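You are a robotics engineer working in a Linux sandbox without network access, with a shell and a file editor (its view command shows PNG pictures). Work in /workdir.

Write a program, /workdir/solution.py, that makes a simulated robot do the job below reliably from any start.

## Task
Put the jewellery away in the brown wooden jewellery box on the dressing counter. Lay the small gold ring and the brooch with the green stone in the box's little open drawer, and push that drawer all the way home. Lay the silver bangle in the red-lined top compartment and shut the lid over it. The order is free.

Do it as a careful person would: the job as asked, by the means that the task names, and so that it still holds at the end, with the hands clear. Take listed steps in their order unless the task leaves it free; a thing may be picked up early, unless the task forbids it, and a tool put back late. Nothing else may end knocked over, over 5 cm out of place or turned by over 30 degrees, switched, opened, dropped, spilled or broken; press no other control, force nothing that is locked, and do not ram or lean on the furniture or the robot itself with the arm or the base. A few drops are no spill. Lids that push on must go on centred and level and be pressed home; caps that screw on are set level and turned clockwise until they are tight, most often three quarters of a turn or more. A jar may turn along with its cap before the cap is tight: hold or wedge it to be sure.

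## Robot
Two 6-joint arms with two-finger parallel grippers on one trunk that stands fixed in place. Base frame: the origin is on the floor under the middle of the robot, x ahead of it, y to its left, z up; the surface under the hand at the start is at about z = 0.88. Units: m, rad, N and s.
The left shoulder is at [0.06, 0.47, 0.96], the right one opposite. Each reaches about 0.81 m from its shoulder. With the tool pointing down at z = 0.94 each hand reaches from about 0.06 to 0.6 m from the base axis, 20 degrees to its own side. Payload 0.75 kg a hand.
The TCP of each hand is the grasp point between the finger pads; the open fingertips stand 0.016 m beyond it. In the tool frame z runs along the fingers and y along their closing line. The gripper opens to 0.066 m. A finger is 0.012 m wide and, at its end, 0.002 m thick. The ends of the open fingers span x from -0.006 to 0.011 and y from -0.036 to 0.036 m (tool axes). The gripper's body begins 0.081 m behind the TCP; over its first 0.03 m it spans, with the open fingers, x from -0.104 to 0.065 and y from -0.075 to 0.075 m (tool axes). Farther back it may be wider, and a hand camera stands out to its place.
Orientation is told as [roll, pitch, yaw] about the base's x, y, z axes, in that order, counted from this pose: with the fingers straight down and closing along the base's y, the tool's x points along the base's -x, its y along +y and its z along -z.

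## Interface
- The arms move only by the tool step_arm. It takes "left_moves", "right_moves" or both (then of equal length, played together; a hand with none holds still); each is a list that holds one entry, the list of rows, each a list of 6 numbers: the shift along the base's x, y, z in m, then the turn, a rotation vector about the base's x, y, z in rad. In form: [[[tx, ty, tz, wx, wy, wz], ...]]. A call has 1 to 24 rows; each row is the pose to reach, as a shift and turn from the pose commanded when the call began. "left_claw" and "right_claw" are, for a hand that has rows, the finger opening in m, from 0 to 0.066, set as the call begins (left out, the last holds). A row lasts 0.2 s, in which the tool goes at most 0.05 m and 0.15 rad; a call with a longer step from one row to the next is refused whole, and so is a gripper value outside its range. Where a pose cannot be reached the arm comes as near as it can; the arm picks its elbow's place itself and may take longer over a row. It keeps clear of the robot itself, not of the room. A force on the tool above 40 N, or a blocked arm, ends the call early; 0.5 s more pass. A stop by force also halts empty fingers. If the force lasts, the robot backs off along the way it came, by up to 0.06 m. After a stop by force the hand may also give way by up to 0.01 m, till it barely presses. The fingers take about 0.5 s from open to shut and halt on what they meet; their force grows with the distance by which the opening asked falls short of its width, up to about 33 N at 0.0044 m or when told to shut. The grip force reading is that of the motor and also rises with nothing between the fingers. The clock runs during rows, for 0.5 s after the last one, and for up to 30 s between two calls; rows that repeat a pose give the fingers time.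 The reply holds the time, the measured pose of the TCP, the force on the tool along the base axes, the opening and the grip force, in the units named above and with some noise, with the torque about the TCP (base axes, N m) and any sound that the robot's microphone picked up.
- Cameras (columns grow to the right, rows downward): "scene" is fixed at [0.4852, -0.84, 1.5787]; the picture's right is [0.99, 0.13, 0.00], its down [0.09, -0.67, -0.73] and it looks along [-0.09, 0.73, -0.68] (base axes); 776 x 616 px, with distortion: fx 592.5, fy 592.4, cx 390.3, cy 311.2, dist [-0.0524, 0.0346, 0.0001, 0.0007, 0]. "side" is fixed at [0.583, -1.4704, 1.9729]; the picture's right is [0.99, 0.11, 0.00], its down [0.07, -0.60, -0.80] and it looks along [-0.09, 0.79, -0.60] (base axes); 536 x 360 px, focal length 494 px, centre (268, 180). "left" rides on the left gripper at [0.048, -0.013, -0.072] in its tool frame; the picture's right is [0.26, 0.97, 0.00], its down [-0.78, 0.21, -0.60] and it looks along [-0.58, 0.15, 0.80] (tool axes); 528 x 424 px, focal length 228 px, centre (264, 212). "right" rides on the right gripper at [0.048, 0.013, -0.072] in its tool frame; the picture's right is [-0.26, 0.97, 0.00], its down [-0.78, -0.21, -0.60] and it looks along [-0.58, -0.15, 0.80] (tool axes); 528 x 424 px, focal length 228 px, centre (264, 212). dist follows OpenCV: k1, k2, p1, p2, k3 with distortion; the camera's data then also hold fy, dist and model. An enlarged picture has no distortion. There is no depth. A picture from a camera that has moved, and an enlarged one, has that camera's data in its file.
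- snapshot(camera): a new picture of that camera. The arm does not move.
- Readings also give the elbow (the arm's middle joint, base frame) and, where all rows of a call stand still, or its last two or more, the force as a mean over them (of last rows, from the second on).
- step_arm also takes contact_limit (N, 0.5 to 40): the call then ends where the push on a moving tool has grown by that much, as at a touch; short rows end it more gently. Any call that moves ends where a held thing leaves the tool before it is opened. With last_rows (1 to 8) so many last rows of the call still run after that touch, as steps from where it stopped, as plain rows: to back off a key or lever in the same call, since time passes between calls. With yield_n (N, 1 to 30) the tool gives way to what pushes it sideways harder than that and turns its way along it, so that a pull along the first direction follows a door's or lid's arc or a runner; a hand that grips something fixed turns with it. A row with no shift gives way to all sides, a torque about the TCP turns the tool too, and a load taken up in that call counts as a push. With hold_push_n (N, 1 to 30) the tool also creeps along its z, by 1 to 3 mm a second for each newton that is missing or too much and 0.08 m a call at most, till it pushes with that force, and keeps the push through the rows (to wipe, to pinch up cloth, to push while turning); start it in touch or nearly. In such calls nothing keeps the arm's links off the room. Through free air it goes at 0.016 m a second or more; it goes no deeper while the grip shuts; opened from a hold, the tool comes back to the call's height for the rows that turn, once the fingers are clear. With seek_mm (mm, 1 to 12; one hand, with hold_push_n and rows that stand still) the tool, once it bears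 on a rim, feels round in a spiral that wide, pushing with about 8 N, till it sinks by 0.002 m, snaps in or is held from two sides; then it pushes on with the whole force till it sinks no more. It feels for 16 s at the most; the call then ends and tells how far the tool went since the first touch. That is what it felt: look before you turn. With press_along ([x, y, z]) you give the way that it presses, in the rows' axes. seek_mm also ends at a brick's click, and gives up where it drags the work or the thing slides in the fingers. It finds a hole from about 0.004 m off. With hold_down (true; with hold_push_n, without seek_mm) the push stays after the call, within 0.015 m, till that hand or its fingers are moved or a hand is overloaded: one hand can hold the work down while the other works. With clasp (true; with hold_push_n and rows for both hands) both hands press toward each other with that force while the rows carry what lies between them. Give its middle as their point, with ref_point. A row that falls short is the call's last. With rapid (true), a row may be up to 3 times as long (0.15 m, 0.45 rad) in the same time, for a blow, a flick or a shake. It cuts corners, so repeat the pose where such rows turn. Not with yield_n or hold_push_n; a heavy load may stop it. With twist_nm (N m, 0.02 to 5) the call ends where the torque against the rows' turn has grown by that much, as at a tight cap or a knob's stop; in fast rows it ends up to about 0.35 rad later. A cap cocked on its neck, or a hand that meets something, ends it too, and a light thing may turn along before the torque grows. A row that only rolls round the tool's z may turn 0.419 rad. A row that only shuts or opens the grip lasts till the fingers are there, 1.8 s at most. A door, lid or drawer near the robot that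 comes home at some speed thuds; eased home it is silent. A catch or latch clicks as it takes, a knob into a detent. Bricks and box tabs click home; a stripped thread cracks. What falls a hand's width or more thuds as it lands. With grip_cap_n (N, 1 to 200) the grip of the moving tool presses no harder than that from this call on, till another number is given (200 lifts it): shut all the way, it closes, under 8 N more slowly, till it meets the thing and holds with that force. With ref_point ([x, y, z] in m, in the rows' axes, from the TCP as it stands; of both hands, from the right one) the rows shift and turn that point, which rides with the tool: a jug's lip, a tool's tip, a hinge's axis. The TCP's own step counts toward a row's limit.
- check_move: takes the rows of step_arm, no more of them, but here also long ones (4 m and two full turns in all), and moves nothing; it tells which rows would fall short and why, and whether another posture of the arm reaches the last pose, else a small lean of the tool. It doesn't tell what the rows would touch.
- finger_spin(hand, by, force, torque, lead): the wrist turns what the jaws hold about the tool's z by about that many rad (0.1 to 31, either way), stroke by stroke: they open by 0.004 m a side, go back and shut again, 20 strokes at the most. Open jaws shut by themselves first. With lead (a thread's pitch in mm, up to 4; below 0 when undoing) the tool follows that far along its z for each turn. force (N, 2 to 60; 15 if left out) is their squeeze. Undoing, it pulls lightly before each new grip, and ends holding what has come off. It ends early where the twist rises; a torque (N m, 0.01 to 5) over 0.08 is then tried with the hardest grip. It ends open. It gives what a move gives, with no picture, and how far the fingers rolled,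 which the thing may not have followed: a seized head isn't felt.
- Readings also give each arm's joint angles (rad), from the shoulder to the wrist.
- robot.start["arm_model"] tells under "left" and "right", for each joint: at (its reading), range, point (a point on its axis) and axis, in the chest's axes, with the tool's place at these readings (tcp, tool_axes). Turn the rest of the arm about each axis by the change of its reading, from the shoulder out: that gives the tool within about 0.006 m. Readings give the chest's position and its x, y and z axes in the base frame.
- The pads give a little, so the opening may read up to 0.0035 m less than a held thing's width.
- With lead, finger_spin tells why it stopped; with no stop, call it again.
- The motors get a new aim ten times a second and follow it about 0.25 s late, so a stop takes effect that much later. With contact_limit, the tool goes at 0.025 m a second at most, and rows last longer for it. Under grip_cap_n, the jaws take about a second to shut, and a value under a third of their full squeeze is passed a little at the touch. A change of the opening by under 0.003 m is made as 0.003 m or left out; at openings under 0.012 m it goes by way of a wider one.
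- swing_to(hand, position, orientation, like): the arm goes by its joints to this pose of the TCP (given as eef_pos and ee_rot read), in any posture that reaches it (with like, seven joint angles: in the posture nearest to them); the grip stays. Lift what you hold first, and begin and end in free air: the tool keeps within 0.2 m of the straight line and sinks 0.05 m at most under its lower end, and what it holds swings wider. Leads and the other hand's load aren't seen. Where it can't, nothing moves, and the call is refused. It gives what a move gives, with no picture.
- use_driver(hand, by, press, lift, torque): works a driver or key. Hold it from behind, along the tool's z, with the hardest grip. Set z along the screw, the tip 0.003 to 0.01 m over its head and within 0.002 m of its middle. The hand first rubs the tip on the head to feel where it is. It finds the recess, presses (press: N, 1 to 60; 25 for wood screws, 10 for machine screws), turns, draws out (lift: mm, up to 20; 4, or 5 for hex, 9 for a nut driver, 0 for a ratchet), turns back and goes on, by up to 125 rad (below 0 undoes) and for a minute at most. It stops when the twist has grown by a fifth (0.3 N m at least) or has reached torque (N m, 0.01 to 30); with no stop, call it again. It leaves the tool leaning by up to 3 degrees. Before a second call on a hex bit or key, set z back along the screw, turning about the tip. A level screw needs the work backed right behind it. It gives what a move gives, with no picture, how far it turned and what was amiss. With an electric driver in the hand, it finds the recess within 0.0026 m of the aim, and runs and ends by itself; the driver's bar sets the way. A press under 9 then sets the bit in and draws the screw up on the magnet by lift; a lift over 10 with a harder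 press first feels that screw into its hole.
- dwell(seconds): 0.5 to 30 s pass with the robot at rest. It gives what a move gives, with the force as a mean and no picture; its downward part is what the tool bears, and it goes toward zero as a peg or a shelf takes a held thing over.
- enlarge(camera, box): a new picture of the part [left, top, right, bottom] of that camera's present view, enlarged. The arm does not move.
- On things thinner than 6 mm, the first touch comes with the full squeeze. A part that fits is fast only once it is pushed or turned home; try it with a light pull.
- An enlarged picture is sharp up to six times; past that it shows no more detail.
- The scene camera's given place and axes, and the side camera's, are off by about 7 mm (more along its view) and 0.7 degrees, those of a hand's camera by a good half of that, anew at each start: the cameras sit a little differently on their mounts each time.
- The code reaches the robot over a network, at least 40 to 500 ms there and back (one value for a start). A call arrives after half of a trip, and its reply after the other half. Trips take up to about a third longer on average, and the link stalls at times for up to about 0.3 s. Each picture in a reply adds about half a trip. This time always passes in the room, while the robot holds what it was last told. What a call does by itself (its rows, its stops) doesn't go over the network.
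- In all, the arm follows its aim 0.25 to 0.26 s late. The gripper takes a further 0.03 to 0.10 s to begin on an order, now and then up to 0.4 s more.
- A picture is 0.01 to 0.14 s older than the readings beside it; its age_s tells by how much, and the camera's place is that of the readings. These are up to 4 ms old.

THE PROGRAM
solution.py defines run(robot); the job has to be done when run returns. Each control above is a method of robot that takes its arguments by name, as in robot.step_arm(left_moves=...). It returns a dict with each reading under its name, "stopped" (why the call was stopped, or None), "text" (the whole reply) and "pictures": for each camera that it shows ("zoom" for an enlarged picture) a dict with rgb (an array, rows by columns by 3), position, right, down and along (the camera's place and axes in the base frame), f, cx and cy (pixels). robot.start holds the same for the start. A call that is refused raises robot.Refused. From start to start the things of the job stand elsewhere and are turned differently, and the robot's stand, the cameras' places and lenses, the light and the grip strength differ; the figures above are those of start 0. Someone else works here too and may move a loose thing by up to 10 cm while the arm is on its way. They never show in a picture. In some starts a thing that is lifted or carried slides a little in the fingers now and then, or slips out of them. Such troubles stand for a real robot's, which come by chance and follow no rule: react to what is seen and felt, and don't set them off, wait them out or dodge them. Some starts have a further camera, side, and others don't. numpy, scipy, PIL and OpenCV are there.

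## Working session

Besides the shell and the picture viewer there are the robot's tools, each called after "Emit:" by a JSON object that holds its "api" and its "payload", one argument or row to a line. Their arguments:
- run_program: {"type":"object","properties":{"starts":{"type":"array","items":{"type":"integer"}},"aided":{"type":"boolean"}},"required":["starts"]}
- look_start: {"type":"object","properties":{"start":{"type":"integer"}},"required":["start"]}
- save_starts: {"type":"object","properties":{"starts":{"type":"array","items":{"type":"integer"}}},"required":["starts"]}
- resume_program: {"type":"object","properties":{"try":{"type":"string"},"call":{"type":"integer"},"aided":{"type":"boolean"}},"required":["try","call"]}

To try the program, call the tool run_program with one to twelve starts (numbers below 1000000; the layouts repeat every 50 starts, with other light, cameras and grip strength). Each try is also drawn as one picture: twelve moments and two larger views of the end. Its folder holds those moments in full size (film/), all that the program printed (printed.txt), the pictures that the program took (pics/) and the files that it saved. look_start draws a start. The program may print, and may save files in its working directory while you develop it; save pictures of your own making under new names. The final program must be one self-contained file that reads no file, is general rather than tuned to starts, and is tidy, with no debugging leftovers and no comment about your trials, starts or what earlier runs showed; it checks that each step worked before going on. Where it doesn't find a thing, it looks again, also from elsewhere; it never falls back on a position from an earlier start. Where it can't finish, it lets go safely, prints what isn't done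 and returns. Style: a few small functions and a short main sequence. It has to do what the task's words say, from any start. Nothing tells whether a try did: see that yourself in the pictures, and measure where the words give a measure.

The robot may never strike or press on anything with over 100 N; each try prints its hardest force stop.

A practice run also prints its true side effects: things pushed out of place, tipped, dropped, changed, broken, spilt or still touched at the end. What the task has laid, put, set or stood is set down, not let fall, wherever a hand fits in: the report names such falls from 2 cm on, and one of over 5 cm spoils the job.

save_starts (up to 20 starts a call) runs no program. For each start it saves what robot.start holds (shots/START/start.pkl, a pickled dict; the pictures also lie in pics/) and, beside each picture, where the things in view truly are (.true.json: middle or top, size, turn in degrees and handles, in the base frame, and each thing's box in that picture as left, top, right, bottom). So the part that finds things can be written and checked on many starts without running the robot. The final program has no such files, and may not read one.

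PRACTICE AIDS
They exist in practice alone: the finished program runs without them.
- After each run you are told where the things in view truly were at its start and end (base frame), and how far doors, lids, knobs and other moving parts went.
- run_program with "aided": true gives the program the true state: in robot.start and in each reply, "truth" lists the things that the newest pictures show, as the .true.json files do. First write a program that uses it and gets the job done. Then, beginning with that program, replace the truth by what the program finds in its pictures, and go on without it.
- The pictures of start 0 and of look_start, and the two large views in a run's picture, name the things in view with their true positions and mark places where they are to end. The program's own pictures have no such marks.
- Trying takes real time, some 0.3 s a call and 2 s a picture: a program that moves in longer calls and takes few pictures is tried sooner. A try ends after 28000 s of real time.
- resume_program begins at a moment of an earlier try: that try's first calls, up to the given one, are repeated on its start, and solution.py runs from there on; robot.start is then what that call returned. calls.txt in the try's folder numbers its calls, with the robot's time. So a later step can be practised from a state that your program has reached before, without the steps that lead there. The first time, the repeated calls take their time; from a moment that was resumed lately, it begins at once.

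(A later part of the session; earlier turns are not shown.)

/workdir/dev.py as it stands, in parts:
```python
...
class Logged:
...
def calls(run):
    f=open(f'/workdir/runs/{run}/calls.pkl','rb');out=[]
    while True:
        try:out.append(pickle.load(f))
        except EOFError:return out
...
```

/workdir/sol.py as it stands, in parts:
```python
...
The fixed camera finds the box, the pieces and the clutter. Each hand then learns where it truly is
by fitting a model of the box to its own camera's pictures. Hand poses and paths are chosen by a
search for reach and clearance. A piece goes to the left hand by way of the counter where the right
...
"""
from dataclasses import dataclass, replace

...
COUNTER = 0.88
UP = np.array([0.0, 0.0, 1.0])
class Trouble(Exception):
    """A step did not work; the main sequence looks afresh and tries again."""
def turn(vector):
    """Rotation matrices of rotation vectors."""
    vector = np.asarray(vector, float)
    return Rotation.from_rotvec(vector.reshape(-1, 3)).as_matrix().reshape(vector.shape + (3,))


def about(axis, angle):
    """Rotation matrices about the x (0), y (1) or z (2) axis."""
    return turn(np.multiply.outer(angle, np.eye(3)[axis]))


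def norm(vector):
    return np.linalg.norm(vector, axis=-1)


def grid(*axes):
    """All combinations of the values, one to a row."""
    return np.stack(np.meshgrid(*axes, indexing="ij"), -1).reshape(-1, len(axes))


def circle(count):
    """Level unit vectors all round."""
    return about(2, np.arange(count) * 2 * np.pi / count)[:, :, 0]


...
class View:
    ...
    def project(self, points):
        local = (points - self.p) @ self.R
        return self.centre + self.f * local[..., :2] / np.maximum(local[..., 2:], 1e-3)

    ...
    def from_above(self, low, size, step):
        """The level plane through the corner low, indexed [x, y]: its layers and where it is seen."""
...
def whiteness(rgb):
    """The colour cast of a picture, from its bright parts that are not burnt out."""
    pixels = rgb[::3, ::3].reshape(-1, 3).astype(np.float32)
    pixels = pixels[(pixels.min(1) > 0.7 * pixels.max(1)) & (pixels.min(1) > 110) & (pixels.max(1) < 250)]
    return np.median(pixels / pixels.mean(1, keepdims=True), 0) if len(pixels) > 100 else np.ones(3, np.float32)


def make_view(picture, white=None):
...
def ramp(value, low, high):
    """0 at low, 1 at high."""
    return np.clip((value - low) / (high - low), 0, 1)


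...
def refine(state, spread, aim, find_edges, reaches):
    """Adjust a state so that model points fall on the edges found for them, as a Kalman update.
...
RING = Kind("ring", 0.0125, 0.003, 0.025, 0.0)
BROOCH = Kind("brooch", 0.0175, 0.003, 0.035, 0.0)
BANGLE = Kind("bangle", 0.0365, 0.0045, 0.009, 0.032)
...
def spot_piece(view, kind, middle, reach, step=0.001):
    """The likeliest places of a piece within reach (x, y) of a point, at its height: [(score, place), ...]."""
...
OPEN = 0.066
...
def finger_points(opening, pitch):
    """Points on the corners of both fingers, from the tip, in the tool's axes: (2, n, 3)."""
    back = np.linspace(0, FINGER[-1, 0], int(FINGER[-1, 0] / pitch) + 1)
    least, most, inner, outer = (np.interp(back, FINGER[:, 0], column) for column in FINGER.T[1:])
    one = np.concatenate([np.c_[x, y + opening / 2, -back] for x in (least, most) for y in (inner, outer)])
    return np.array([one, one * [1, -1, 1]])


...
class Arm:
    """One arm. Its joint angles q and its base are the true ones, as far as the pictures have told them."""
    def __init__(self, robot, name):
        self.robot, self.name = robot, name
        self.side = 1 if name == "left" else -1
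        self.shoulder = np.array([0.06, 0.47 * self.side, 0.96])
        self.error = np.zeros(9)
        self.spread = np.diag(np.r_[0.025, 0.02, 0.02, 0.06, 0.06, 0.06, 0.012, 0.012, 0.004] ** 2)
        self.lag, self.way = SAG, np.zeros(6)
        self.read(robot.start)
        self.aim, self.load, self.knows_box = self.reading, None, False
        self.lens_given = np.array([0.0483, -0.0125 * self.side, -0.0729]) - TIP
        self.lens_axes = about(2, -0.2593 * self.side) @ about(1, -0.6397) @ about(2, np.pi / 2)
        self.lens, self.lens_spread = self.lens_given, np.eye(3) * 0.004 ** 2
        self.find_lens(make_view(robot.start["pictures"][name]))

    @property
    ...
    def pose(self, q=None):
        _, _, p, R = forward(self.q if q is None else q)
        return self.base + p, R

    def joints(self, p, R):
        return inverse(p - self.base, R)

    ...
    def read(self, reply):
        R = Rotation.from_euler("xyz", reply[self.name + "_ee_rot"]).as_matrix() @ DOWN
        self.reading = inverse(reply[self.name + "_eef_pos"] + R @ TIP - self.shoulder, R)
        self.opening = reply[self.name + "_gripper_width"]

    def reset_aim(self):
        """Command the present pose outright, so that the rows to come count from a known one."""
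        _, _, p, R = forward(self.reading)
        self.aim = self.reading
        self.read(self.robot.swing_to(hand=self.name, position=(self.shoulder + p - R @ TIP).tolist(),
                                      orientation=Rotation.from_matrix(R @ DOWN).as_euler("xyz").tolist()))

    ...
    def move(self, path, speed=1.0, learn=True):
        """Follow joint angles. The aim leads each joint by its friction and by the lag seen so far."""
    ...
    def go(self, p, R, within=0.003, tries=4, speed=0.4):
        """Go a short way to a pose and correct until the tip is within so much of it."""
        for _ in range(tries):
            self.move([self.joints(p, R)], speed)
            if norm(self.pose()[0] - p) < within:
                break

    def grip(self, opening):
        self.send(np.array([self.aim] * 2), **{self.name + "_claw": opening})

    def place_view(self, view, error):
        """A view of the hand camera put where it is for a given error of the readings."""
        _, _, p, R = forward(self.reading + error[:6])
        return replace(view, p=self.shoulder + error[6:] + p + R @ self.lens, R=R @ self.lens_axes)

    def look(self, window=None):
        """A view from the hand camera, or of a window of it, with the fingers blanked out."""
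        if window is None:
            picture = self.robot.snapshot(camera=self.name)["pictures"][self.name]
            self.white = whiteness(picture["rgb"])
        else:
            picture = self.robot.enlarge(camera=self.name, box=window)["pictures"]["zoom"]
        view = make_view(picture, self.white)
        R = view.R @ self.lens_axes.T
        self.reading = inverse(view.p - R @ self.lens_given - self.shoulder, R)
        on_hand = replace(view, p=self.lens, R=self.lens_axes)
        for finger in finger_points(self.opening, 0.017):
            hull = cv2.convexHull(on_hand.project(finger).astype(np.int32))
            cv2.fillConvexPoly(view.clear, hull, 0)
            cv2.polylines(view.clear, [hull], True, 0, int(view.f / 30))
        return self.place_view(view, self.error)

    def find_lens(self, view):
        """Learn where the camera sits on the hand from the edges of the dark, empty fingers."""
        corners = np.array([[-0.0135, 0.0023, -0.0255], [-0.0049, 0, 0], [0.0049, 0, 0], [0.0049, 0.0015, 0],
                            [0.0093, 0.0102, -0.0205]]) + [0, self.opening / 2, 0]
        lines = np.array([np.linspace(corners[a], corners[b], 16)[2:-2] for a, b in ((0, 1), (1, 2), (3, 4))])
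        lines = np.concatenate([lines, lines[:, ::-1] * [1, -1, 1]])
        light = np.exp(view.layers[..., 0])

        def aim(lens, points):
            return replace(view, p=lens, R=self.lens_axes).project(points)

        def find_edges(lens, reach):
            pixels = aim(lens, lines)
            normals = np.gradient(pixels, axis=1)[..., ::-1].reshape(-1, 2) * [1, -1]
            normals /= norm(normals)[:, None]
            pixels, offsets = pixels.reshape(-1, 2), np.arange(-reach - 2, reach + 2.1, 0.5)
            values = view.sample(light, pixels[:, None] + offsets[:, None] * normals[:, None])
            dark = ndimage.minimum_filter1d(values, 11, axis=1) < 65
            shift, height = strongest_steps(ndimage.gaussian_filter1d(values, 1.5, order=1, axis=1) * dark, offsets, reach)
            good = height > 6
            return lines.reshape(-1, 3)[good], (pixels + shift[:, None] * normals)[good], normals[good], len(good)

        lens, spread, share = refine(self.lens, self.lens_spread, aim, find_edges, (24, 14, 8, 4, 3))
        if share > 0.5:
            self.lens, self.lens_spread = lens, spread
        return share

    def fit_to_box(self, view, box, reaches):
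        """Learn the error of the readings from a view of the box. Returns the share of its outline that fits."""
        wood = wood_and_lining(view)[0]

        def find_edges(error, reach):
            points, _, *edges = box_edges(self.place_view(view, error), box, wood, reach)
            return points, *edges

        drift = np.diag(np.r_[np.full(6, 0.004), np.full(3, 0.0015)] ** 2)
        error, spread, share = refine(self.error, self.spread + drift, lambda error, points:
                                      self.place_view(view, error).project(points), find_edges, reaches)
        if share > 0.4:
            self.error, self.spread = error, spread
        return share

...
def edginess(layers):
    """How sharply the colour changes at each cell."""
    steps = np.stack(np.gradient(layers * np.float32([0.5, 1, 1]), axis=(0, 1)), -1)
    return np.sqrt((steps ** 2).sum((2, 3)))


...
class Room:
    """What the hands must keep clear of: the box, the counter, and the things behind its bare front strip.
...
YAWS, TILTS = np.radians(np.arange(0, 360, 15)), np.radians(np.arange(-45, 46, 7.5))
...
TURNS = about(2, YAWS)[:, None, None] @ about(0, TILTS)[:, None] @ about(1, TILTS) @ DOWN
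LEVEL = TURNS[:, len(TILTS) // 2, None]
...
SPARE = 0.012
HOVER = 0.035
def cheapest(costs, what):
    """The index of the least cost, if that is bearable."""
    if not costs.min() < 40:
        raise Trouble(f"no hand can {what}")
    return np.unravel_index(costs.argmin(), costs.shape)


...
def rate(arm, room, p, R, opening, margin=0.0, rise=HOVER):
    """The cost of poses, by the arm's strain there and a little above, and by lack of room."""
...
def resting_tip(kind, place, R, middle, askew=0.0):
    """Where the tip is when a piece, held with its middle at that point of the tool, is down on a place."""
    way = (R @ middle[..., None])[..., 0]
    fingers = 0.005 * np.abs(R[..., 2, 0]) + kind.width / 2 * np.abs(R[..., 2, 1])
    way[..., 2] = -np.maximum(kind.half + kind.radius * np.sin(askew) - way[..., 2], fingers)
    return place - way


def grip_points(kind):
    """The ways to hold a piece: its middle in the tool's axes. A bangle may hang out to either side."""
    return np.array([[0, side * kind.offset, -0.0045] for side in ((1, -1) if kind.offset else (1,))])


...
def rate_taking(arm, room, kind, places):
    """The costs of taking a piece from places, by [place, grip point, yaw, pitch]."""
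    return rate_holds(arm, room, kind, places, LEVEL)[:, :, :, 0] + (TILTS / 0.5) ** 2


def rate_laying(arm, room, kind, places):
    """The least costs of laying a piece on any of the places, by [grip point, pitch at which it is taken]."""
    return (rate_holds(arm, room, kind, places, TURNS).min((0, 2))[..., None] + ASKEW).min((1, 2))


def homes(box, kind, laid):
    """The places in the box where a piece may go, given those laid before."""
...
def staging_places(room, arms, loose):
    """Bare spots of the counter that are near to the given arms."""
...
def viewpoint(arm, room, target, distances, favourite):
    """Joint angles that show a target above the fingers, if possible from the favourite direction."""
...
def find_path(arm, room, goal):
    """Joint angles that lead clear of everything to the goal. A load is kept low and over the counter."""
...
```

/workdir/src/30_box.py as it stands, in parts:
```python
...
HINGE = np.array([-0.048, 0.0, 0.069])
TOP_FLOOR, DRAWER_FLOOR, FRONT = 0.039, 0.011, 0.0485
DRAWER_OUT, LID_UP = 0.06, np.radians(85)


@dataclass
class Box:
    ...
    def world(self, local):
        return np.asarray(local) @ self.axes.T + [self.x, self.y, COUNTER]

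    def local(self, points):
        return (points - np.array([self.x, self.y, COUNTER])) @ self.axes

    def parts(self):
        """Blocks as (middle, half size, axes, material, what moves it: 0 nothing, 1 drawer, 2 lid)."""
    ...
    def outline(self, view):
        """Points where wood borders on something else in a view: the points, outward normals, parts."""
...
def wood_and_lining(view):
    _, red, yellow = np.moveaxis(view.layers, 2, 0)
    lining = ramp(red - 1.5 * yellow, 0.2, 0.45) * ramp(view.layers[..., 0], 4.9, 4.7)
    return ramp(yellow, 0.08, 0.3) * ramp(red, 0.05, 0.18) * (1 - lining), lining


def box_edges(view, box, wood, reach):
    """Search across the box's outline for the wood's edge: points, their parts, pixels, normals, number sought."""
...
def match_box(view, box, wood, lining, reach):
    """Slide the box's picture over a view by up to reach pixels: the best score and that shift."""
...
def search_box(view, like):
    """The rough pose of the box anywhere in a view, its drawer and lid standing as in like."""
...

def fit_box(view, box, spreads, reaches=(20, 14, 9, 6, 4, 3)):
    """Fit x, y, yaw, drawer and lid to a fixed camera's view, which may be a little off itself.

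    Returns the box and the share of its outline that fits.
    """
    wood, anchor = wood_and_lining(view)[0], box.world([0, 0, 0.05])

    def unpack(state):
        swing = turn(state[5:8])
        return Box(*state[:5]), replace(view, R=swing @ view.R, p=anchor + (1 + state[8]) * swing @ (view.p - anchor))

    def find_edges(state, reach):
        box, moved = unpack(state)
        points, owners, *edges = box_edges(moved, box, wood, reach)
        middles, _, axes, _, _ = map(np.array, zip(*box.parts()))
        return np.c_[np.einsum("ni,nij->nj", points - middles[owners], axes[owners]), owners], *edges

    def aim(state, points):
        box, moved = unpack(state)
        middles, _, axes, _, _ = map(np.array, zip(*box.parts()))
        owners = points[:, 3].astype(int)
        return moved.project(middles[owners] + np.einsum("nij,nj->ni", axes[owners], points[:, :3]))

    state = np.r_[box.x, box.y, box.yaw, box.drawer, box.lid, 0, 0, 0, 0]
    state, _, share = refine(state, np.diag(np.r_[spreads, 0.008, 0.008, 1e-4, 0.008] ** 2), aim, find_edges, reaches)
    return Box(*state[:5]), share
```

```bash
cd /workdir; python3 - <<'E'
p='src/30_box.py';s=open(p).read()
a=s.index('def fit_box')
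s=s[:a]+'''def fit_outline(unpack, state, spread, reaches):
    """Fit a state, of which unpack makes a box and a view, to the box's outline in that view.

    The longest reaches slide the box's whole picture. Returns what refine does.
    """
    wood, lining = wood_and_lining(unpack(state)[1])

    def find_edges(state, reach):
        box, view = unpack(state)
        if reach > 30:
            points, _, owners = box.outline(view)
            pixels = view.project(points) + match_box(view, box, wood, lining, reach)[1]
            edges = pixels, np.eye(2)[np.arange(len(points)) % 2], len(points)
        else:
            points, owners, *edges = box_edges(view, box, wood, reach)
        middles, _, axes, _, _ = map(np.array, zip(*box.parts()))
        return np.c_[np.einsum("ni,nij->nj", points - middles[owners], axes[owners]), owners], *edges

    def aim(state, points):
        box, view = unpack(state)
        middles, _, axes, _, _ = map(np.array, zip(*box.parts()))
        owners = points[:, 3].astype(int)
        return view.project(middles[owners] + np.einsum("nij,nj->ni", axes[owners], points[:, :3]))

    return refine(state, spread, aim, find_edges, reaches)


def fit_box(view, box):
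    """Fit the box to a fixed camera's view, which may be a little off itself. Also gives the share that fits."""
    anchor = box.world([0, 0, 0.05])

    def unpack(state):
        swing = turn(state[5:8])
        return Box(*state[:5]), replace(view, R=swing @ view.R, p=anchor + (1 + state[8]) * swing @ (view.p - anchor))

    spread = np.diag(np.array([0.02, 0.02, 0.2, 0.002, 0.02, 0.008, 0.008, 1e-4, 0.008]) ** 2)
    state, _, share = fit_outline(unpack, np.r_[box.x, box.y, box.yaw, box.drawer, box.lid, 0, 0, 0, 0], spread, NARROWING)
    return Box(*state[:5]), share
'''
s=s.replace("DRAWER_OUT, LID_UP = 0.06, np.radians(85)\n","DRAWER_OUT, LID_UP = 0.06, np.radians(85)\nNARROWING = (20, 14, 9, 6, 4, 3)\n")
open(p,'w').write(s)
p='src/50_arm.py';s=open(p).read()
a=s.index('    def fit_to_box')
s=s[:a]+'''    def see_box(self, box):
        """Learn the error of the readings from a look at the box. Returns the box, drawer and lid as seen."""
        view = self.look()
        spread = np.diag(np.r_[np.full(6, 0.004), np.full(3, 0.0015), 0.003, 0.02] ** 2)
        spread[:9, :9] += self.spread

        def unpack(state):
            return replace(box, drawer=state[9], lid=state[10]), self.place_view(view, state[:9])

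        state, spread, share = fit_outline(unpack, np.r_[self.error, box.drawer, box.lid], spread,
                                           NARROWING if self.knows_box else (80,) + NARROWING)
        if share < 0.4:
            raise Trouble(f"the {self.name} hand does not see the box where it was")
        self.error, self.spread, self.knows_box = state[:9], spread[:9, :9], True
        return unpack(state)[0]
'''
s=s.replace('''        if share > 0.5:
            self.lens, self.lens_spread = lens, spread
        return share
''','''        if share > 0.6:
            self.error[6:] -= self.knows_box * self.pose()[1] @ (lens - self.lens)
            self.lens, self.lens_spread = lens, spread
''')
s=s.replace('''        on_hand = replace(view, p=self.lens, R=self.lens_axes)
''','''        if self.opening > OPEN - 0.002 and np.trace(self.lens_spread) > 0.0007 ** 2:
            self.find_lens(view)
        on_hand = replace(view, p=self.lens, R=self.lens_axes)
''')
a=s.index('    def look(');b=s.index('        R = view.R @ self.lens_axes.T')
s=s[:a]+'''    def look(self):
        """A view from the hand camera with the fingers blanked out."""
        view = make_view(self.robot.snapshot(camera=self.name)["pictures"][self.name], self.white)
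'''+s[b:]
s=s.replace('''        self.find_lens(make_view(robot.start["pictures"][name]))
''','''        self.white = whiteness(robot.start["pictures"][name]["rgb"])
        self.find_lens(make_view(robot.start["pictures"][name], self.white))
''')
open(p,'w').write(s)
E
cat >> src/40_pieces.py <<'E'

def snags(view, kind, place, ways):
    """For each level direction from a piece, the cost of what lies where a finger would come down."""
    step, half = 0.001, np.array([0.06, 0.06, 0.0])
    layers, seen = view.from_above(place - half + kind.half * UP, 2 * half[:2], step)
    busy = np.where(seen, ramp(edginess(cv2.GaussianBlur(layers, (0, 0), 1)), 0.015, 0.06), 0.3)
    out, aside = grid(kind.radius + np.arange(0.004, 0.0131, 0.001), np.arange(-0.007, 0.0071, 0.001)).T
    spots = half + ways[:, None] * out[:, None] + np.cross(UP, ways)[:, None] * aside[:, None]
    return 8 * ndimage.map_coordinates(busy, np.moveaxis(spots[..., :2] / step, -1, 0), order=1).mean(1)


@dataclass
class Load:
    """A piece in the hand: its middle and its axes in the tool's axes."""
    kind: Kind
    middle: np.ndarray
    axes: np.ndarray

    def rim(self):
        return self.middle + self.kind.radius * circle(8) @ self.axes.T

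E
cat > src/80_steps.py <<'E'

# ---------------------------------------------------------------- the steps

def travel(arm, room, q):
    arm.move(find_path(arm, room, q), 0.7 if arm.load else 1.0)


def feel(arm, p, R, way, beyond):
    """Advance along a way, in small steps from short of p, till the tip stalls. Returns where it then rests."""
    arm.go(p - 0.009 * way, R)
    for depth in np.arange(-0.006, beyond, 0.003):
        before = (arm.pose()[0] - p) @ way
        arm.move([arm.joints(p + depth * way, R)], learn=False)
        reached = (arm.pose()[0] - p) @ way
        if depth - reached > 0.0035 and reached - before < 0.0015:
            return p + reached * way
    raise Trouble("the fingers met nothing")


def sight(view, kind, place, reach):
    """Where a piece rests, near a place and at its height, or None."""
    found = spot_piece(view, kind, place + kind.half * UP, (reach, reach))
    return found[0][1] - kind.half * UP if found and found[0][0] > 0.25 else None


def check_hold(arm):
    kind = arm.load.kind
    if not kind.width - 0.006 < arm.opening < kind.width + 0.004:
        raise Trouble(f"the {kind.name} is not in the hand")


def take(arm, room, kind, place, middle, R):
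    """Pick a piece up from about a place. The hand feels for the surface and centres itself by sight."""
    def tip():
        return resting_tip(kind, place, R, middle)

    travel(arm, room, arm.joints(tip() + HOVER * UP, R))
    place = sight(arm.look(), kind, place, 0.025)
    if place is None:
        raise Trouble(f"the {kind.name} is not where it was")
    arm.go(tip() + 0.02 * UP, R)
    arm.grip(kind.width + SPARE)
    place += feel(arm, tip(), R, -UP, 0.018) - tip()
    arm.go(tip() + 0.001 * UP, R, tries=1)
    for _ in range(3):
        seen = sight(arm.look(), kind, place, 0.008)
        place = place if seen is None else seen
        if norm((tip() - arm.pose()[0])[:2]) < 0.002:
            break
        arm.go(tip() + 0.003 * UP, R, 0.0015)
        arm.go(tip(), R, 0.0015, 2)
    p, R_now = arm.pose()
    arm.grip(0.0)
    arm.load = Load(kind, np.r_[0, middle[1], 0] + (place + kind.half * UP - p) @ R_now * [1, 0, 1], R_now.T)
    arm.go(tip() + HOVER * UP, R, tries=1)
    check_hold(arm)


def choose_laying(arm, room, places):
    """The best of the places for the piece in the hand, the tool's axes there, and how far askew it comes down."""
    load = arm.load
    askew = np.arccos(np.clip(TURNS[..., 2, :] @ load.axes[:, 2], -1, 1))
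    R, askew = TURNS[askew < 0.6], askew[askew < 0.6]
    p = resting_tip(load.kind, places[:, None], R, load.middle)
    cost = rate(arm, room, p, np.broadcast_to(R, p.shape + (3,)), load.kind.width + SPARE) + (askew / 0.24) ** 3
    place, best = cheapest(cost + 0.1 * norm(arm.joints(p, R) - arm.q), f"lay the {load.kind.name} down")
    return places[place], R[best], askew[best]


def let_go(arm, R):
    width, arm.load = arm.load.kind.width, None
    arm.grip(width + SPARE)
    arm.go(arm.pose()[0] + (HOVER + 0.015) * UP, R, tries=1)
    arm.grip(OPEN)


def set_on_counter(arm, room, place):
    place, R, askew = choose_laying(arm, room, place[None])
    p = resting_tip(arm.load.kind, place, R, arm.load.middle, askew)
    travel(arm, room, arm.joints(p + HOVER * UP, R))
    check_hold(arm)
    arm.go(feel(arm, p, R, -UP, 0.018) + 0.001 * UP, R, tries=1)
    let_go(arm, R)


def lay_in_box(arm, room, places):
    """Lower the piece in the hand to one of the places, finding the box anew on the way. Returns that place."""
    kind = arm.load.kind
    place, R, askew = choose_laying(arm, room, places)

    def tip():
        return resting_tip(kind, place, R, arm.load.middle, askew)

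    travel(arm, room, arm.joints(tip() + (HOVER + 0.025) * UP, R))
    for height in (HOVER + 0.005, 0.015):
        check_hold(arm)
        arm.see_box(room.box)
        arm.go(tip() + height * UP, R, 0.002)
    arm.go(tip() + 0.002 * UP, R, 0.002, 2)
    check_hold(arm)
    let_go(arm, R)
    return place


def beside_drawer(box, across, R):
    """Where the tip of the shut fingers is as they touch the drawer's face, so far across from its middle."""
    fingers = finger_points(0, 0.004).reshape(-1, 3) @ np.swapaxes(box.axes.T @ R, -1, -2)
    out = -np.where(fingers[..., 2] < 0.013, fingers[..., 0], 0).min(-1)
    return box.world(np.stack(np.broadcast_arrays(FRONT + box.drawer + out, across, 0.02), -1))


def choose_drawer_push(arms, room):
    """The arm, the place across the drawer's face, and the tool's axes at the start and at the end of the push."""
    across, R = np.array([-0.055, -0.025, 0.025, 0.055])[:, None], TURNS.reshape(-1, 3, 3)
    shut, out = room.having(replace(room.box, drawer=0)), room.box.axes[:, 0]
    R_all = np.broadcast_to(R, (len(across),) + R.shape)
    starts, ends = (np.array([rate(arm, state, beside_drawer(state.box, across, R) + gap * out, R_all, 0) for arm in arms])
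                    for state, gap in ((room, 0.01), (shut, 0.007)))
    side, place, last = cheapest(ends + 0.5 * np.minimum(starts, 10) + 15 * np.abs(across), "shut the drawer")
    swing = Rotation.from_matrix(R @ R[last].T).magnitude()
    first, = cheapest(starts[side, place] + (swing / 0.4) ** 2, "reach the drawer")
    return arms[side], across[place, 0], R[first], R[last]


def push_drawer(arm, room, across, first, last):
    box, out = room.box, room.box.axes[:, 0]
    start = beside_drawer(box, across, first) + 0.008 * out
    arm.grip(0.0)
    travel(arm, room, arm.joints(start + (HOVER + 0.01) * UP, first))
    arm.see_box(box)
    arm.go(start + 0.02 * UP, first)
    arm.go(start, first)
    swing = Rotation.from_matrix(last @ first.T).as_rotvec()
    path = []
    for share in np.linspace(0, 0.9, 7):
        R = turn(share * swing) @ first
        path.append(arm.joints(beside_drawer(replace(box, drawer=(1 - share) * box.drawer), across, R), R))
    arm.move(path, 0.15, learn=False)
    room.box = replace(box, drawer=0)
    home = beside_drawer(room.box, across, last)
    try:
        feel(arm, home, last, -out, 0.012)
    finally:
        arm.move([arm.joints(home + 0.012 * out + z * UP, last) for z in (0, HOVER)], 0.5)


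def on_lid(box, angle, across, R):
    """Where the tip of the shut fingers is as they touch the back of the lid, standing at that angle."""
    lid = box.axes @ about(1, -angle)
    fingers = finger_points(0, 0.004).reshape(-1, 3) @ np.swapaxes(lid.T @ R, -1, -2)
    out = -np.where(fingers[..., 0] < 0.0235, fingers[..., 2], 0).min(-1)
    return box.world(HINGE) + np.stack(np.broadcast_arrays(0.08, across, 0.0085 + out), -1) @ lid.T


def choose_lid_push(arms, room):
    """The arm, the place across the lid and the tool's axes for the whole swing."""
    across, R = np.array([-0.04, 0, 0.04])[:, None], TURNS[::2].reshape(-1, 3, 3)
    costs = 0
    for angle in np.linspace(room.box.lid, 0, 3):
        state = room.having(replace(room.box, lid=angle))
        p = on_lid(state.box, angle, across, R) + 0.012 * state.box.axes @ about(1, -angle) @ UP
        costs = costs + np.array([rate(arm, state, p, np.broadcast_to(R, p.shape + (3,)), 0) for arm in arms])
    side, place, best = cheapest(costs + 15 * np.abs(across) + 3 * (1 + R[:, 2, 2]), "shut the lid")
    return arms[side], across[place, 0], R[best]


def push_lid(arm, room, across, R):
    box = room.box
    start = on_lid(box, box.lid + 0.15, across, R)
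    arm.grip(0.0)
    travel(arm, room, arm.joints(start + (HOVER + 0.01) * UP, R))
    arm.go(start, R)
    arm.move([arm.joints(on_lid(box, angle, across, R), R) for angle in np.linspace(box.lid, 0.12, 12)], 0.25, learn=False)
    room.box = replace(box, lid=0)
    home = on_lid(box, 0, across, R)
    try:
        feel(arm, home, R, -UP, 0.015)
    finally:
        arm.go(home + HOVER * UP, R, tries=1)
E
cat >> src/60_room.py <<'E'

    def having(self, box):
        """The same room with the box in another state."""
        other = copy(self)
        other.box = box
        return other
E
sed -i 's/^from dataclasses/from copy import copy\nfrom dataclasses/' src/10_head.py
cat > src/90_main.py <<'E'

# ---------------------------------------------------------------- the job

PIECES = (RING, BROOCH, BANGLE)
RELAY_COST = 4


class Job:
    """What is known: the room, where the loose pieces lie, and where in the box the others were laid."""

    def __init__(self, robot):
        self.robot, self.arms = robot, [Arm(robot, "right"), Arm(robot, "left")]
        self.room, self.loose, self.laid = None, {}, {}

    def park(self, arm):
        q = np.array([0.9 * arm.side, -0.35, 1.6, 0, 1.75, 0])
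        if norm(arm.q - q) > 0.3:
            arm.move(find_path(arm, self.room, q) if self.room else [q])

    def survey(self):
        for arm in self.arms:
            self.park(arm)
        view = make_view(self.robot.snapshot(camera="scene")["pictures"]["scene"])
        box, share = fit_box(view, search_box(view, self.room.box if self.room else Box(0, 0, 0)))
        if share < 0.45:
            raise Trouble("the box is not to be seen")
        for kind in PIECES:
            if kind not in self.laid:
                found = spot_piece(view, kind, np.array([0.47, -0.1, COUNTER + 0.007]), (0.27, 0.55), 0.0015)
                self.loose[kind] = found[0][1] * [1, 1, 0] + (COUNTER + 0.002) * UP
        self.room = Room(view, box, self.loose)

    def inspect_box(self, arm):
        box = self.room.box
        travel(arm, self.room, viewpoint(arm, self.room, box.world([0.02, 0, 0.05]), (0.27, 0.33, 0.4), box.axes @ [0.4, 0, 0.9]))
        return arm.see_box(box)

    def use(self, arm):
        """Get the other arm out of the way, and let this one learn where it is."""
        self.park(self.arms[arm is self.arms[0]])
        if not arm.knows_box:
            self.inspect_box(arm)

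    def choose_grip(self, arm, kind, view):
        """How to take a piece, and where on the counter it has to be handed on, if at all."""
        room, place, places = self.room, self.loose[kind], homes(self.room.box, kind, self.laid)
        rough = snags(view, kind, place, LEVEL[:, 0, 0, :, 1])
        rough = np.array([np.roll(rough, len(YAWS) // 2), rough])
        taking = rate_taking(arm, room, kind, place[None])[0] + (rough if kind.offset else rough.max(0))[..., None]
        onward, spot = rate_laying(arm, room, kind, places), None
        if (taking.min(1) + onward).min() > taking.min() + RELAY_COST:
            spots = staging_places(room, self.arms, [p for k, p in self.loose.items() if k is not kind])
            there = [rate_taking(a, room, kind, spots).min(2) for a in self.arms]
            rest = np.array([(t + rate_laying(a, room, kind, places)).min((1, 2)) for a, t in zip(self.arms, there)])
            relay = there[self.arms.index(arm)] + rest.min(0)[:, None, None] + RELAY_COST
            if (taking.min(1) + relay).min() < (taking.min(1) + onward).min():
                best = cheapest(taking.min(1) + relay, f"hand the {kind.name} on")[0]
                onward, spot = relay[best], (spots[best], self.arms[rest[:, best].argmin()])
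        side, yaw, pitch = cheapest(taking + onward[:, None], f"take the {kind.name}")
        return grip_points(kind)[side], LEVEL[yaw, 0, pitch], spot

    def stow(self, kind):
        arm = min(self.arms, key=lambda arm: norm(arm.base - self.loose[kind]))
        for _ in range(3):
            self.use(arm)
            toward = (arm.base - self.loose[kind]) * [0.5, 0.5, 0] + UP
            travel(arm, self.room, viewpoint(arm, self.room, self.loose[kind], (0.2, 0.26), toward / norm(toward)))
            view = arm.look()
            place = sight(view, kind, self.loose[kind], 0.05)
            if place is None:
                raise Trouble(f"the {kind.name} is not where it was")
            self.loose[kind] = place
            middle, R, spot = self.choose_grip(arm, kind, view)
            take(arm, self.room, kind, place, middle, R)
            if spot is None:
                self.laid[kind] = self.room.box.local(lay_in_box(arm, self.room, homes(self.room.box, kind, self.laid)))
                del self.loose[kind]
                self.inspect_box(arm)
                return
            set_on_counter(arm, self.room, spot[0])
            self.loose[kind], arm = spot

    def shut(self, choose, push):
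        arm, *how = choose(self.arms, self.room)
        self.use(arm)
        push(arm, self.room, *how)
        print(self.inspect_box(arm))


def run(robot):
    job = Job(robot)
    for arm in job.arms:
        arm.reset_aim()
    job.survey()
    for kind in PIECES:
        job.stow(kind)
    job.shut(choose_drawer_push, push_drawer)
    job.shut(choose_lid_push, push_lid)
    for arm in job.arms:
        job.park(arm)
E
cat > trace.py <<'E'
"""wraps sol's functions to write a trace (dev only)"""
import numpy as np,time,traceback
def install(sol,r,out):
    np.set_printoptions(precision=1,suppress=True,linewidth=220)
    mm=lambda v:(np.asarray(v)*1e3).round(1)
    def log(*a): print('%3d %5.1f'%(r.n,r.last['clock']),*a,file=out,flush=True)
    def wrap(o,name,after=None,before=None):
        if not hasattr(o,name): return
        f=getattr(o,name)
        def g(*a,**k):
            if before: before(*a,**k)
            try: v=f(*a,**k)
            except sol.Trouble as t:
                if not hasattr(t,'told'): log('TROUBLE in',name,t);t.told=1
                raise
            if after: after(v,*a,**k)
            return v
        setattr(o,name,g)
    def tr(name):
        t=r.truth.get(name);return '' if not t else (mm(t['centre']),'tilt',t.get('tilt'),t.get('now',''))
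    def ang(R):
        y,p,x=sol.Rotation.from_matrix(R@sol.DOWN).as_euler('ZXY',degrees=True);return 'yaw %.0f roll %.0f pitch %.0f'%(y,p,x)
    wrap(sol.Arm,'move',lambda v,a,path,*x,**k:log('    mv',a.name[0],len(path),'tip',mm(a.pose()[0]),'e',mm(a.pose()[0]-a.pose(path[-1])[0]),'F',np.round(r.last[a.name+'_contact_force']),'bend %.2f'%a.q[2]))
    wrap(sol.Arm,'grip',lambda v,a,w:log('    grip',w,'->',a.opening,r.last[a.name+'_finger_force']))
    st={}
    wrap(sol.Arm,'see_box',lambda v,a,*x,**k:log('  see_box',a.name,'dtip',mm(a.pose()[0]-st['p']),'err',np.degrees(a.error[:6]),mm(a.error[6:]),'drawer %.1f lid %.1f'%(v.drawer*1e3,np.degrees(v.lid))),lambda a,*x,**k:st.update(p=a.pose()[0]))
    wrap(sol,'fit_outline',lambda v,*a,**k:log('  fit share %.2f'%v[2]))
    wrap(sol,'fit_box',lambda v,*a,**k:log('box',mm([v[0].x,v[0].y]),'yaw %.1f'%np.degrees(v[0].yaw),'drawer %.1f lid %.1f'%(v[0].drawer*1e3,np.degrees(v[0].lid)),tr('jewellery box')))
    wrap(sol,'spot_piece',lambda v,view,kind,*a,**k:log('  spot',kind.name,[(round(s,2),mm(p).round().tolist()) for s,p in v[:3]],*tr(kind.name)))
    wrap(sol,'feel',lambda v,a,p,*x,**k:log('  feel off',mm(v-p)))
    wrap(sol,'cheapest',lambda v,c,what:log('  cost',what,'%.1f'%c.min()))
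    wrap(sol,'take',lambda v,a,*x:log('took',mm(a.load.middle),a.opening,*tr(a.load.kind.name)),lambda a,room,kind,place,middle,R:log('TAKE',a.name,kind.name,mm(middle),ang(R)))
    wrap(sol,'choose_laying',lambda v,a,room,*x:log('LAY',a.name,mm(v[0]),'local',mm(room.box.local(v[0])),ang(v[1]),'askew %.0f'%np.degrees(v[2])))
    wrap(sol,'push_drawer',lambda *a:log('drawer',*tr('jewellery box drawer')),lambda a,room,across,f,l:log('DRAWER',a.name,across,ang(f),ang(l)))
    wrap(sol,'push_lid',lambda *a:log('lid',*tr('jewellery box lid')),lambda a,room,across,R:log('LID',a.name,across,ang(R)))
    for n in('find_path','lay_in_box','set_on_counter','check_hold'): wrap(sol,n)
    for n in('survey','stow','shut'): wrap(sol.Job,n)
E
cat > devsol.py <<'E'
import sys,shutil,importlib.util; sys.path.insert(0,'/workdir')
import dev,traceback
def load(path):
    sp=importlib.util.spec_from_file_location('sol',path);m=importlib.util.module_from_spec(sp);sys.modules['sol']=m;sp.loader.exec_module(m);return m
def run(robot):
    shutil.copy('/workdir/sol.py','sol_used.py');sol=load('sol_used.py');r=dev.Logged(robot)
    load_trace=importlib.util.spec_from_file_location('tr','/workdir/trace.py');t=importlib.util.module_from_spec(load_trace);load_trace.loader.exec_module(t)
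    t.install(sol,r,open('trace.txt','w'))
    try: sol.run(r)
    except Exception: print(traceback.format_exc()[-900:])
E
mv trace.py tracer.py; sed -i 's#/workdir/trace.py#/workdir/tracer.py#' devsol.py; cp devsol.py solution.py; sh build.sh; python3 -c "import sol"
```

```text
(no output)
```

Emit:
{"api": "run_program", "payload": {
  "starts": [0,7,14],
  "aided": true
}}

```text
start 0: the program ran to its end; ended at 48 s after 41 calls; force stops 0; side effects: none; picture: runs/007_start0/film.png
truly, at the start (base frame, m): ring middle [0.575, -0.395, 0.887], turned 180.0 degrees; jewel box drawer top [0.35, -0.015, 0.891], turned -46.0 degrees; brooch middle [0.552, -0.357, 0.887], turned -160.0 degrees; jewellery box drawer middle [0.35, -0.015, 0.895], slid to 0.06 (shut 0.0, open 0.06); bangle middle [0.56, -0.46, 0.888], turned 180.0 degrees; jewel box top [0.396, 0.03, 0.919], turned -46.0 degrees; jewellery box lid middle [0.43, 0.063, 1.0], turned to 85.0 degrees (shut 0.0, open 85.0); gel brush middle [0.522, -0.18, 0.888], turned -178.0 degrees; heated roller middle [0.57, 0.46, 0.91], turned 180.0 degrees; jewellery box middle [0.396, 0.03, 0.914], turned -46.0 degrees; nail tip card middle [0.568, -0.14, 0.885], turned -90.0 degrees; nail gel pot middle [0.59, -0.235, 0.891], turned 180.0 degrees; heated roller set switch middle [0.624, 0.451, 0.9], slid to -0.0 (shut 0.0, open 0.012); straightener arm middle [0.635, 0.59, 0.926], turned to -0.0 degrees (shut 0.0, open 8.0); heated roller middle [0.673, 0.467, 0.95], turned 180.0 degrees; heated roller middle [0.673, 0.415, 0.95], turned 180.0 degrees
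truly, at the end (base frame, m): ring middle [0.499, -0.394, 0.887], turned -151.0 degrees; jewel box drawer top [0.35, -0.015, 0.891], turned -46.0 degrees; brooch middle [0.519, -0.353, 0.887], turned -154.0 degrees; jewellery box drawer middle [0.35, -0.015, 0.895], slid to 0.06 (shut 0.0, open 0.06); bangle middle [0.537, -0.455, 0.888], turned -174.0 degrees; jewel box top [0.396, 0.03, 0.919], turned -46.0 degrees; jewellery box lid middle [0.43, 0.063, 1.0], turned to 85.0 degrees (shut 0.0, open 85.0); trinket dish middle [0.532, -0.41, 0.887], turned -84.0 degrees; ultrasonic start button middle [0.633, -0.435, 0.918], slid to -0.0 (shut 0.0, open 0.003); nail gel pot middle [0.59, -0.235, 0.891], turned 180.0 degrees; ultrasonic cleaner middle [0.7, -0.415, 0.935], turned -90.0 degrees; ultrasonic cleaner lid middle [0.705, -0.415, 0.993], turned to -0.0 degrees (shut 0.0, open 105.0); gel brush middle [0.522, -0.18, 0.888], turned -178.0 degrees; nail lamp button middle [0.69, -0.22, 0.969], slid to -0.0 (shut 0.0, open 0.003); nail tip card middle [0.568, -0.14, 0.885], turned -90.0 degrees; rinse bowl middle [0.568, -0.645, 0.91], turned 180.0 degrees
truly, parts that move: jewellery box drawer slides from 0 (shut) to 60 (open) mm: 60 at the start, 60 to 60 on the way, 60 at the end; jewellery box lid turns from 0 (shut) to 85 (open) degrees: 85 at the start, 85 to 85 on the way, 85 at the end; heated roller set switch slides from 0 (shut) to 12 (open) mm: -0 at the start, -0 to -0 on the way, -0 at the end; straightener arm turns from 0 (shut) to 8 (open) degrees: -0 at the start, -0 to -0 on the way, -0 at the end; toothpaste pump pump slides from 0 (shut) to 12 (open) mm: -0 at the start, -0 to -0 on the way, -0 at the end; heated roller set lid turns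 from 0 (shut) to 95 (open) degrees: -0 at the start, -0 to -0 on the way, -0 at the end; hair dryer filter grille turns from 0 (shut) to 110 (open) degrees: -0 at the start, -0 to -0 on the way, -0 at the end; wax warmer dial turns from 0 (shut) to 120 (open) degrees: 0 at the start, 0 to 0 on the way, 0 at the end
k (most recent call last):
  File "solution.py", line 9, in run
    try: sol.run(r)
         ~~~~~~~^^^
  File "/workdir/runs/007_start0/sol_used.py", line 1113, in run
    job.stow(kind)
    ~~~~~~~~^^^^^^
  File "/workdir/tracer.py", line 12, in g
    try: v=f(*a,**k)
           ~^^^^^^^^
  File "/workdir/runs/007_start0/sol_used.py", line 1091, in stow
    take(arm, self.room, kind, place, middle, R)
    ~~~~^^^^^^^^^^^^^^^^^^^^^^^^^^^^^^^^^^^^^^^^
  File "/workdir/tracer.py", line 12, in g
    try: v=f(*a,**k)
           ~^^^^^^^^
  File "/workdir/runs/007_start0/sol_used.py", line 894, in take
    check_hold(arm)
    ~~~~~~~~~~^^^^^
  File "/workdir/tracer.py", line 12, in g
    try: v=f(*a,**k)
           ~^^^^^^^^
  File "/workdir/runs/007_start0/sol_used.py", line 867, in check_hold
    raise Trouble(f"the {kind.name} is not in the hand")
sol.Trouble: the ring is not in the hand

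start 7: the program ran to its end; ended at 404 s after 226 calls; force stops 0; side effects: none; picture: runs/007_start7/film.png
truly, at the start (base frame, m): ring middle [0.525, -0.245, 0.887], turned 180.0 degrees; jewel box drawer top [0.371, 0.172, 0.891], turned 106.0 degrees; brooch middle [0.502, -0.207, 0.887], turned -160.0 degrees; jewellery box drawer middle [0.372, 0.172, 0.895], slid to 0.06 (shut 0.0, open 0.06); bangle middle [0.51, -0.31, 0.888], turned -180.0 degrees; jewel box top [0.31, 0.154, 0.919], turned 106.0 degrees; jewellery box lid middle [0.264, 0.141, 1.0], turned to 85.0 degrees (shut 0.0, open 85.0); jewellery box middle [0.31, 0.154, 0.914], turned 106.0 degrees; toothpaste pump pump middle [0.515, -0.677, 1.027], slid to -0.0 (shut 0.0, open 0.012); rinse bowl middle [0.518, -0.495, 0.91], turned -180.0 degrees; wax pot middle [0.515, 0.18, 0.908], turned -90.0 degrees; toothpaste pump middle [0.52, -0.68, 0.943], turned -120.0 degrees; gel brush middle [0.472, -0.03, 0.888], turned -178.0 degrees; night guard middle [0.532, -0.605, 0.885], turned -100.0 degrees; nail tip card middle [0.518, 0.01, 0.885], turned -90.0 degrees; wax warmer dial middle [0.572, 0.18, 0.91], turned to 0.0 degrees (shut 0.0, open 120.0)
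truly, at the end (base frame, m): ring middle [0.328, 0.132, 0.894], turned 25.0 degrees; jewel box drawer top [0.305, 0.154, 0.891], turned 110.0 degrees; brooch middle [0.313, 0.178, 0.894], turned -95.0 degrees; jewellery box drawer middle [0.306, 0.154, 0.895], slid to 0.0 (shut 0.0, open 0.06); bangle middle [0.3, 0.15, 0.923], turned 19.0 degrees; jewel box top [0.301, 0.153, 0.919], turned 110.0 degrees; jewellery box lid middle [0.304, 0.154, 0.953], turned to -0.0 degrees (shut 0.0, open 85.0); toothpaste pump pump middle [0.515, -0.677, 1.027], slid to -0.0 (shut 0.0, open 0.012); toothpaste pump middle [0.52, -0.68, 0.943], turned -120.0 degrees; rinse bowl middle [0.518, -0.495, 0.91], turned -180.0 degrees; night guard middle [0.532, -0.605, 0.885], turned -100.0 degrees
truly, parts that move: jewellery box drawer slides from 0 (shut) to 60 (open) mm: 60 at the start, -0 to 60 on the way, 0 at the end; jewellery box lid turns from 0 (shut) to 85 (open) degrees: 85 at the start, -0 to 85 on the way, -0 at the end; toothpaste pump pump slides from 0 (shut) to 12 (open) mm: -0 at the start, -0 to -0 on the way, -0 at the end; wax warmer dial turns from 0 (shut) to 120 (open) degrees: 0 at the start, 0 to 0 on the way, 0 at the end; wax warmer lid turns from 0 (shut) to 105 (open) degrees: -0 at the start, -0 to -0 on the way, -0 at the end; nail lamp button slides from 0 (shut) to 3 (open) mm: -0 at the start, -0 to -0 on the way, -0 at the end; ultrasonic cleaner lid turns from 0 (shut) to 105 (open) degrees: -0 at the start, -0 to -0 on the way, -0 at the end; water flosser dial turns from 0 (shut) to 120 (open) degrees: 0 at the start, 0 to 0 on the way, 0 at the end
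Box(x=np.float64(0.31552546186016056), y=np.float64(0.15765874731789678), yaw=np.float64(0.27894413426629544), drawer=np.float64(0.0), lid=np.float64(1.4904749370909036))
Box(x=np.float64(0.31552546186016056), y=np.float64(0.15765874731789678), yaw=np.float64(0.27894413426629544), drawer=np.float64(0.0), lid=np.float64(0.0001293466191661216))

start 14: the program ran to its end; ended at 166 s after 117 calls; force stops 0; side effects: none; picture: runs/007_start14/film.png
truly, at the start (base frame, m): ring middle [0.525, -0.295, 0.887], turned 180.0 degrees; jewel box drawer top [0.297, -0.049, 0.891], turned -61.0 degrees; brooch middle [0.502, -0.257, 0.887], turned -160.0 degrees; jewellery box drawer middle [0.297, -0.049, 0.895], slid to 0.06 (shut 0.0, open 0.06); bangle middle [0.51, -0.36, 0.888], turned -180.0 degrees; jewel box top [0.353, -0.017, 0.919], turned -60.0 degrees; jewellery box lid middle [0.395, 0.007, 1.0], turned to 85.0 degrees (shut 0.0, open 85.0); trinket dish middle [0.51, -0.315, 0.887], turned -90.0 degrees; heated roller middle [0.52, 0.56, 0.91], turned -180.0 degrees; ultrasonic start button middle [0.584, -0.335, 0.918], slid to -0.0 (shut 0.0, open 0.003); ultrasonic cleaner lid middle [0.656, -0.315, 0.993], turned to -0.0 degrees (shut 0.0, open 105.0); gel brush middle [0.472, -0.08, 0.888], turned -178.0 degrees; face cloth middle [0.514, 0.32, 0.886], its own corners [[0.561, 0.421, 0.883], [0.56, 0.42, 0.889], [0.552, 0.223, 0.889], [0.558, 0.222, 0.883]], 54% lying open; nail gel pot middle [0.54, -0.135, 0.891], turned 180.0 degrees; jewellery box middle [0.353, -0.017, 0.914], turned -60.0 degrees; heated roller middle [0.623, 0.463, 0.95], turned 180.0 degrees
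truly, at the end (base frame, m): ring middle [0.349, -0.033, 0.894], turned -135.0 degrees; jewel box drawer top [0.353, -0.012, 0.891], turned -70.0 degrees; brooch middle [0.326, 0.008, 0.894], turned -180.0 degrees; jewellery box drawer middle [0.353, -0.012, 0.895], slid to 0.0402 (shut 0.0, open 0.06); bangle middle [0.398, -0.013, 0.923], turned -133.0 degrees; jewel box top [0.395, 0.003, 0.919], turned -70.0 degrees; jewellery box lid middle [0.436, 0.018, 1.0], turned to 80.6 degrees (shut 0.0, open 85.0); jewellery box middle [0.395, 0.003, 0.914], turned -70.0 degrees; gel brush middle [0.473, -0.08, 0.888], turned 179.0 degrees; nail tip card middle [0.518, -0.04, 0.885], turned -90.0 degrees; wax pot middle [0.515, 0.13, 0.908], turned -90.0 degrees; nail gel pot middle [0.54, -0.135, 0.891], turned 180.0 degrees; wax warmer dial middle [0.572, 0.13, 0.91], turned to 0.0 degrees (shut 0.0, open 120.0); nail lamp button middle [0.64, -0.12, 0.969], slid to -0.0 (shut 0.0, open 0.003); trinket dish middle [0.509, -0.318, 0.887], turned -90.0 degrees; make-up unit top drawer middle [0.504, 0.15, 0.662], slid to 0.0 (shut 0.0, open 0.42)
truly, parts that move: jewellery box drawer slides from 0 (shut) to 60 (open) mm: 60 at the start, 40.2 to 60 on the way, 40.2 at the end; jewellery box lid turns from 0 (shut) to 85 (open) degrees: 85 at the start, 80.6 to 85 on the way, 80.6 at the end; ultrasonic start button slides from 0 (shut) to 3 (open) mm: -0 at the start, -0 to -0 on the way, -0 at the end; ultrasonic cleaner lid turns from 0 (shut) to 105 (open) degrees: -0 at the start, -0 to -0 on the way, -0 at the end; heated roller set switch slides from 0 (shut) to 12 (open) mm: -0 at the start, -0 to -0 on the way, -0 at the end; facial steamer switch slides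 from 0 (shut) to 12 (open) mm: 0 at the start, 0 to 0 on the way, 0 at the end; heated roller set lid turns from 0 (shut) to 95 (open) degrees: -0 at the start, -0 to -0 on the way, -0 at the end; nail lamp button slides from 0 (shut) to 3 (open) mm: -0 at the start, -0 to -0 on the way, -0 at the end
y", line 9, in run
    try: sol.run(r)
         ~~~~~~~^^^
  File "/workdir/runs/007_start14/sol_used.py", line 1114, in run
    job.shut(choose_drawer_push, push_drawer)
    ~~~~~~~~^^^^^^^^^^^^^^^^^^^^^^^^^^^^^^^^^
  File "/workdir/tracer.py", line 12, in g
    try: v=f(*a,**k)
           ~^^^^^^^^
  File "/workdir/runs/007_start14/sol_used.py", line 1103, in shut
    push(arm, self.room, *how)
    ~~~~^^^^^^^^^^^^^^^^^^^^^^
  File "/workdir/tracer.py", line 12, in g
    try: v=f(*a,**k)
           ~^^^^^^^^
  File "/workdir/runs/007_start14/sol_used.py", line 980, in push_drawer
    feel(arm, home, last, -out, 0.012)
    ~~~~^^^^^^^^^^^^^^^^^^^^^^^^^^^^^^
  File "/workdir/tracer.py", line 12, in g
    try: v=f(*a,**k)
           ~^^^^^^^^
  File "/workdir/runs/007_start14/sol_used.py", line 855, in feel
    raise Trouble("the fingers met nothing")
sol.Trouble: the fingers met nothing
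```

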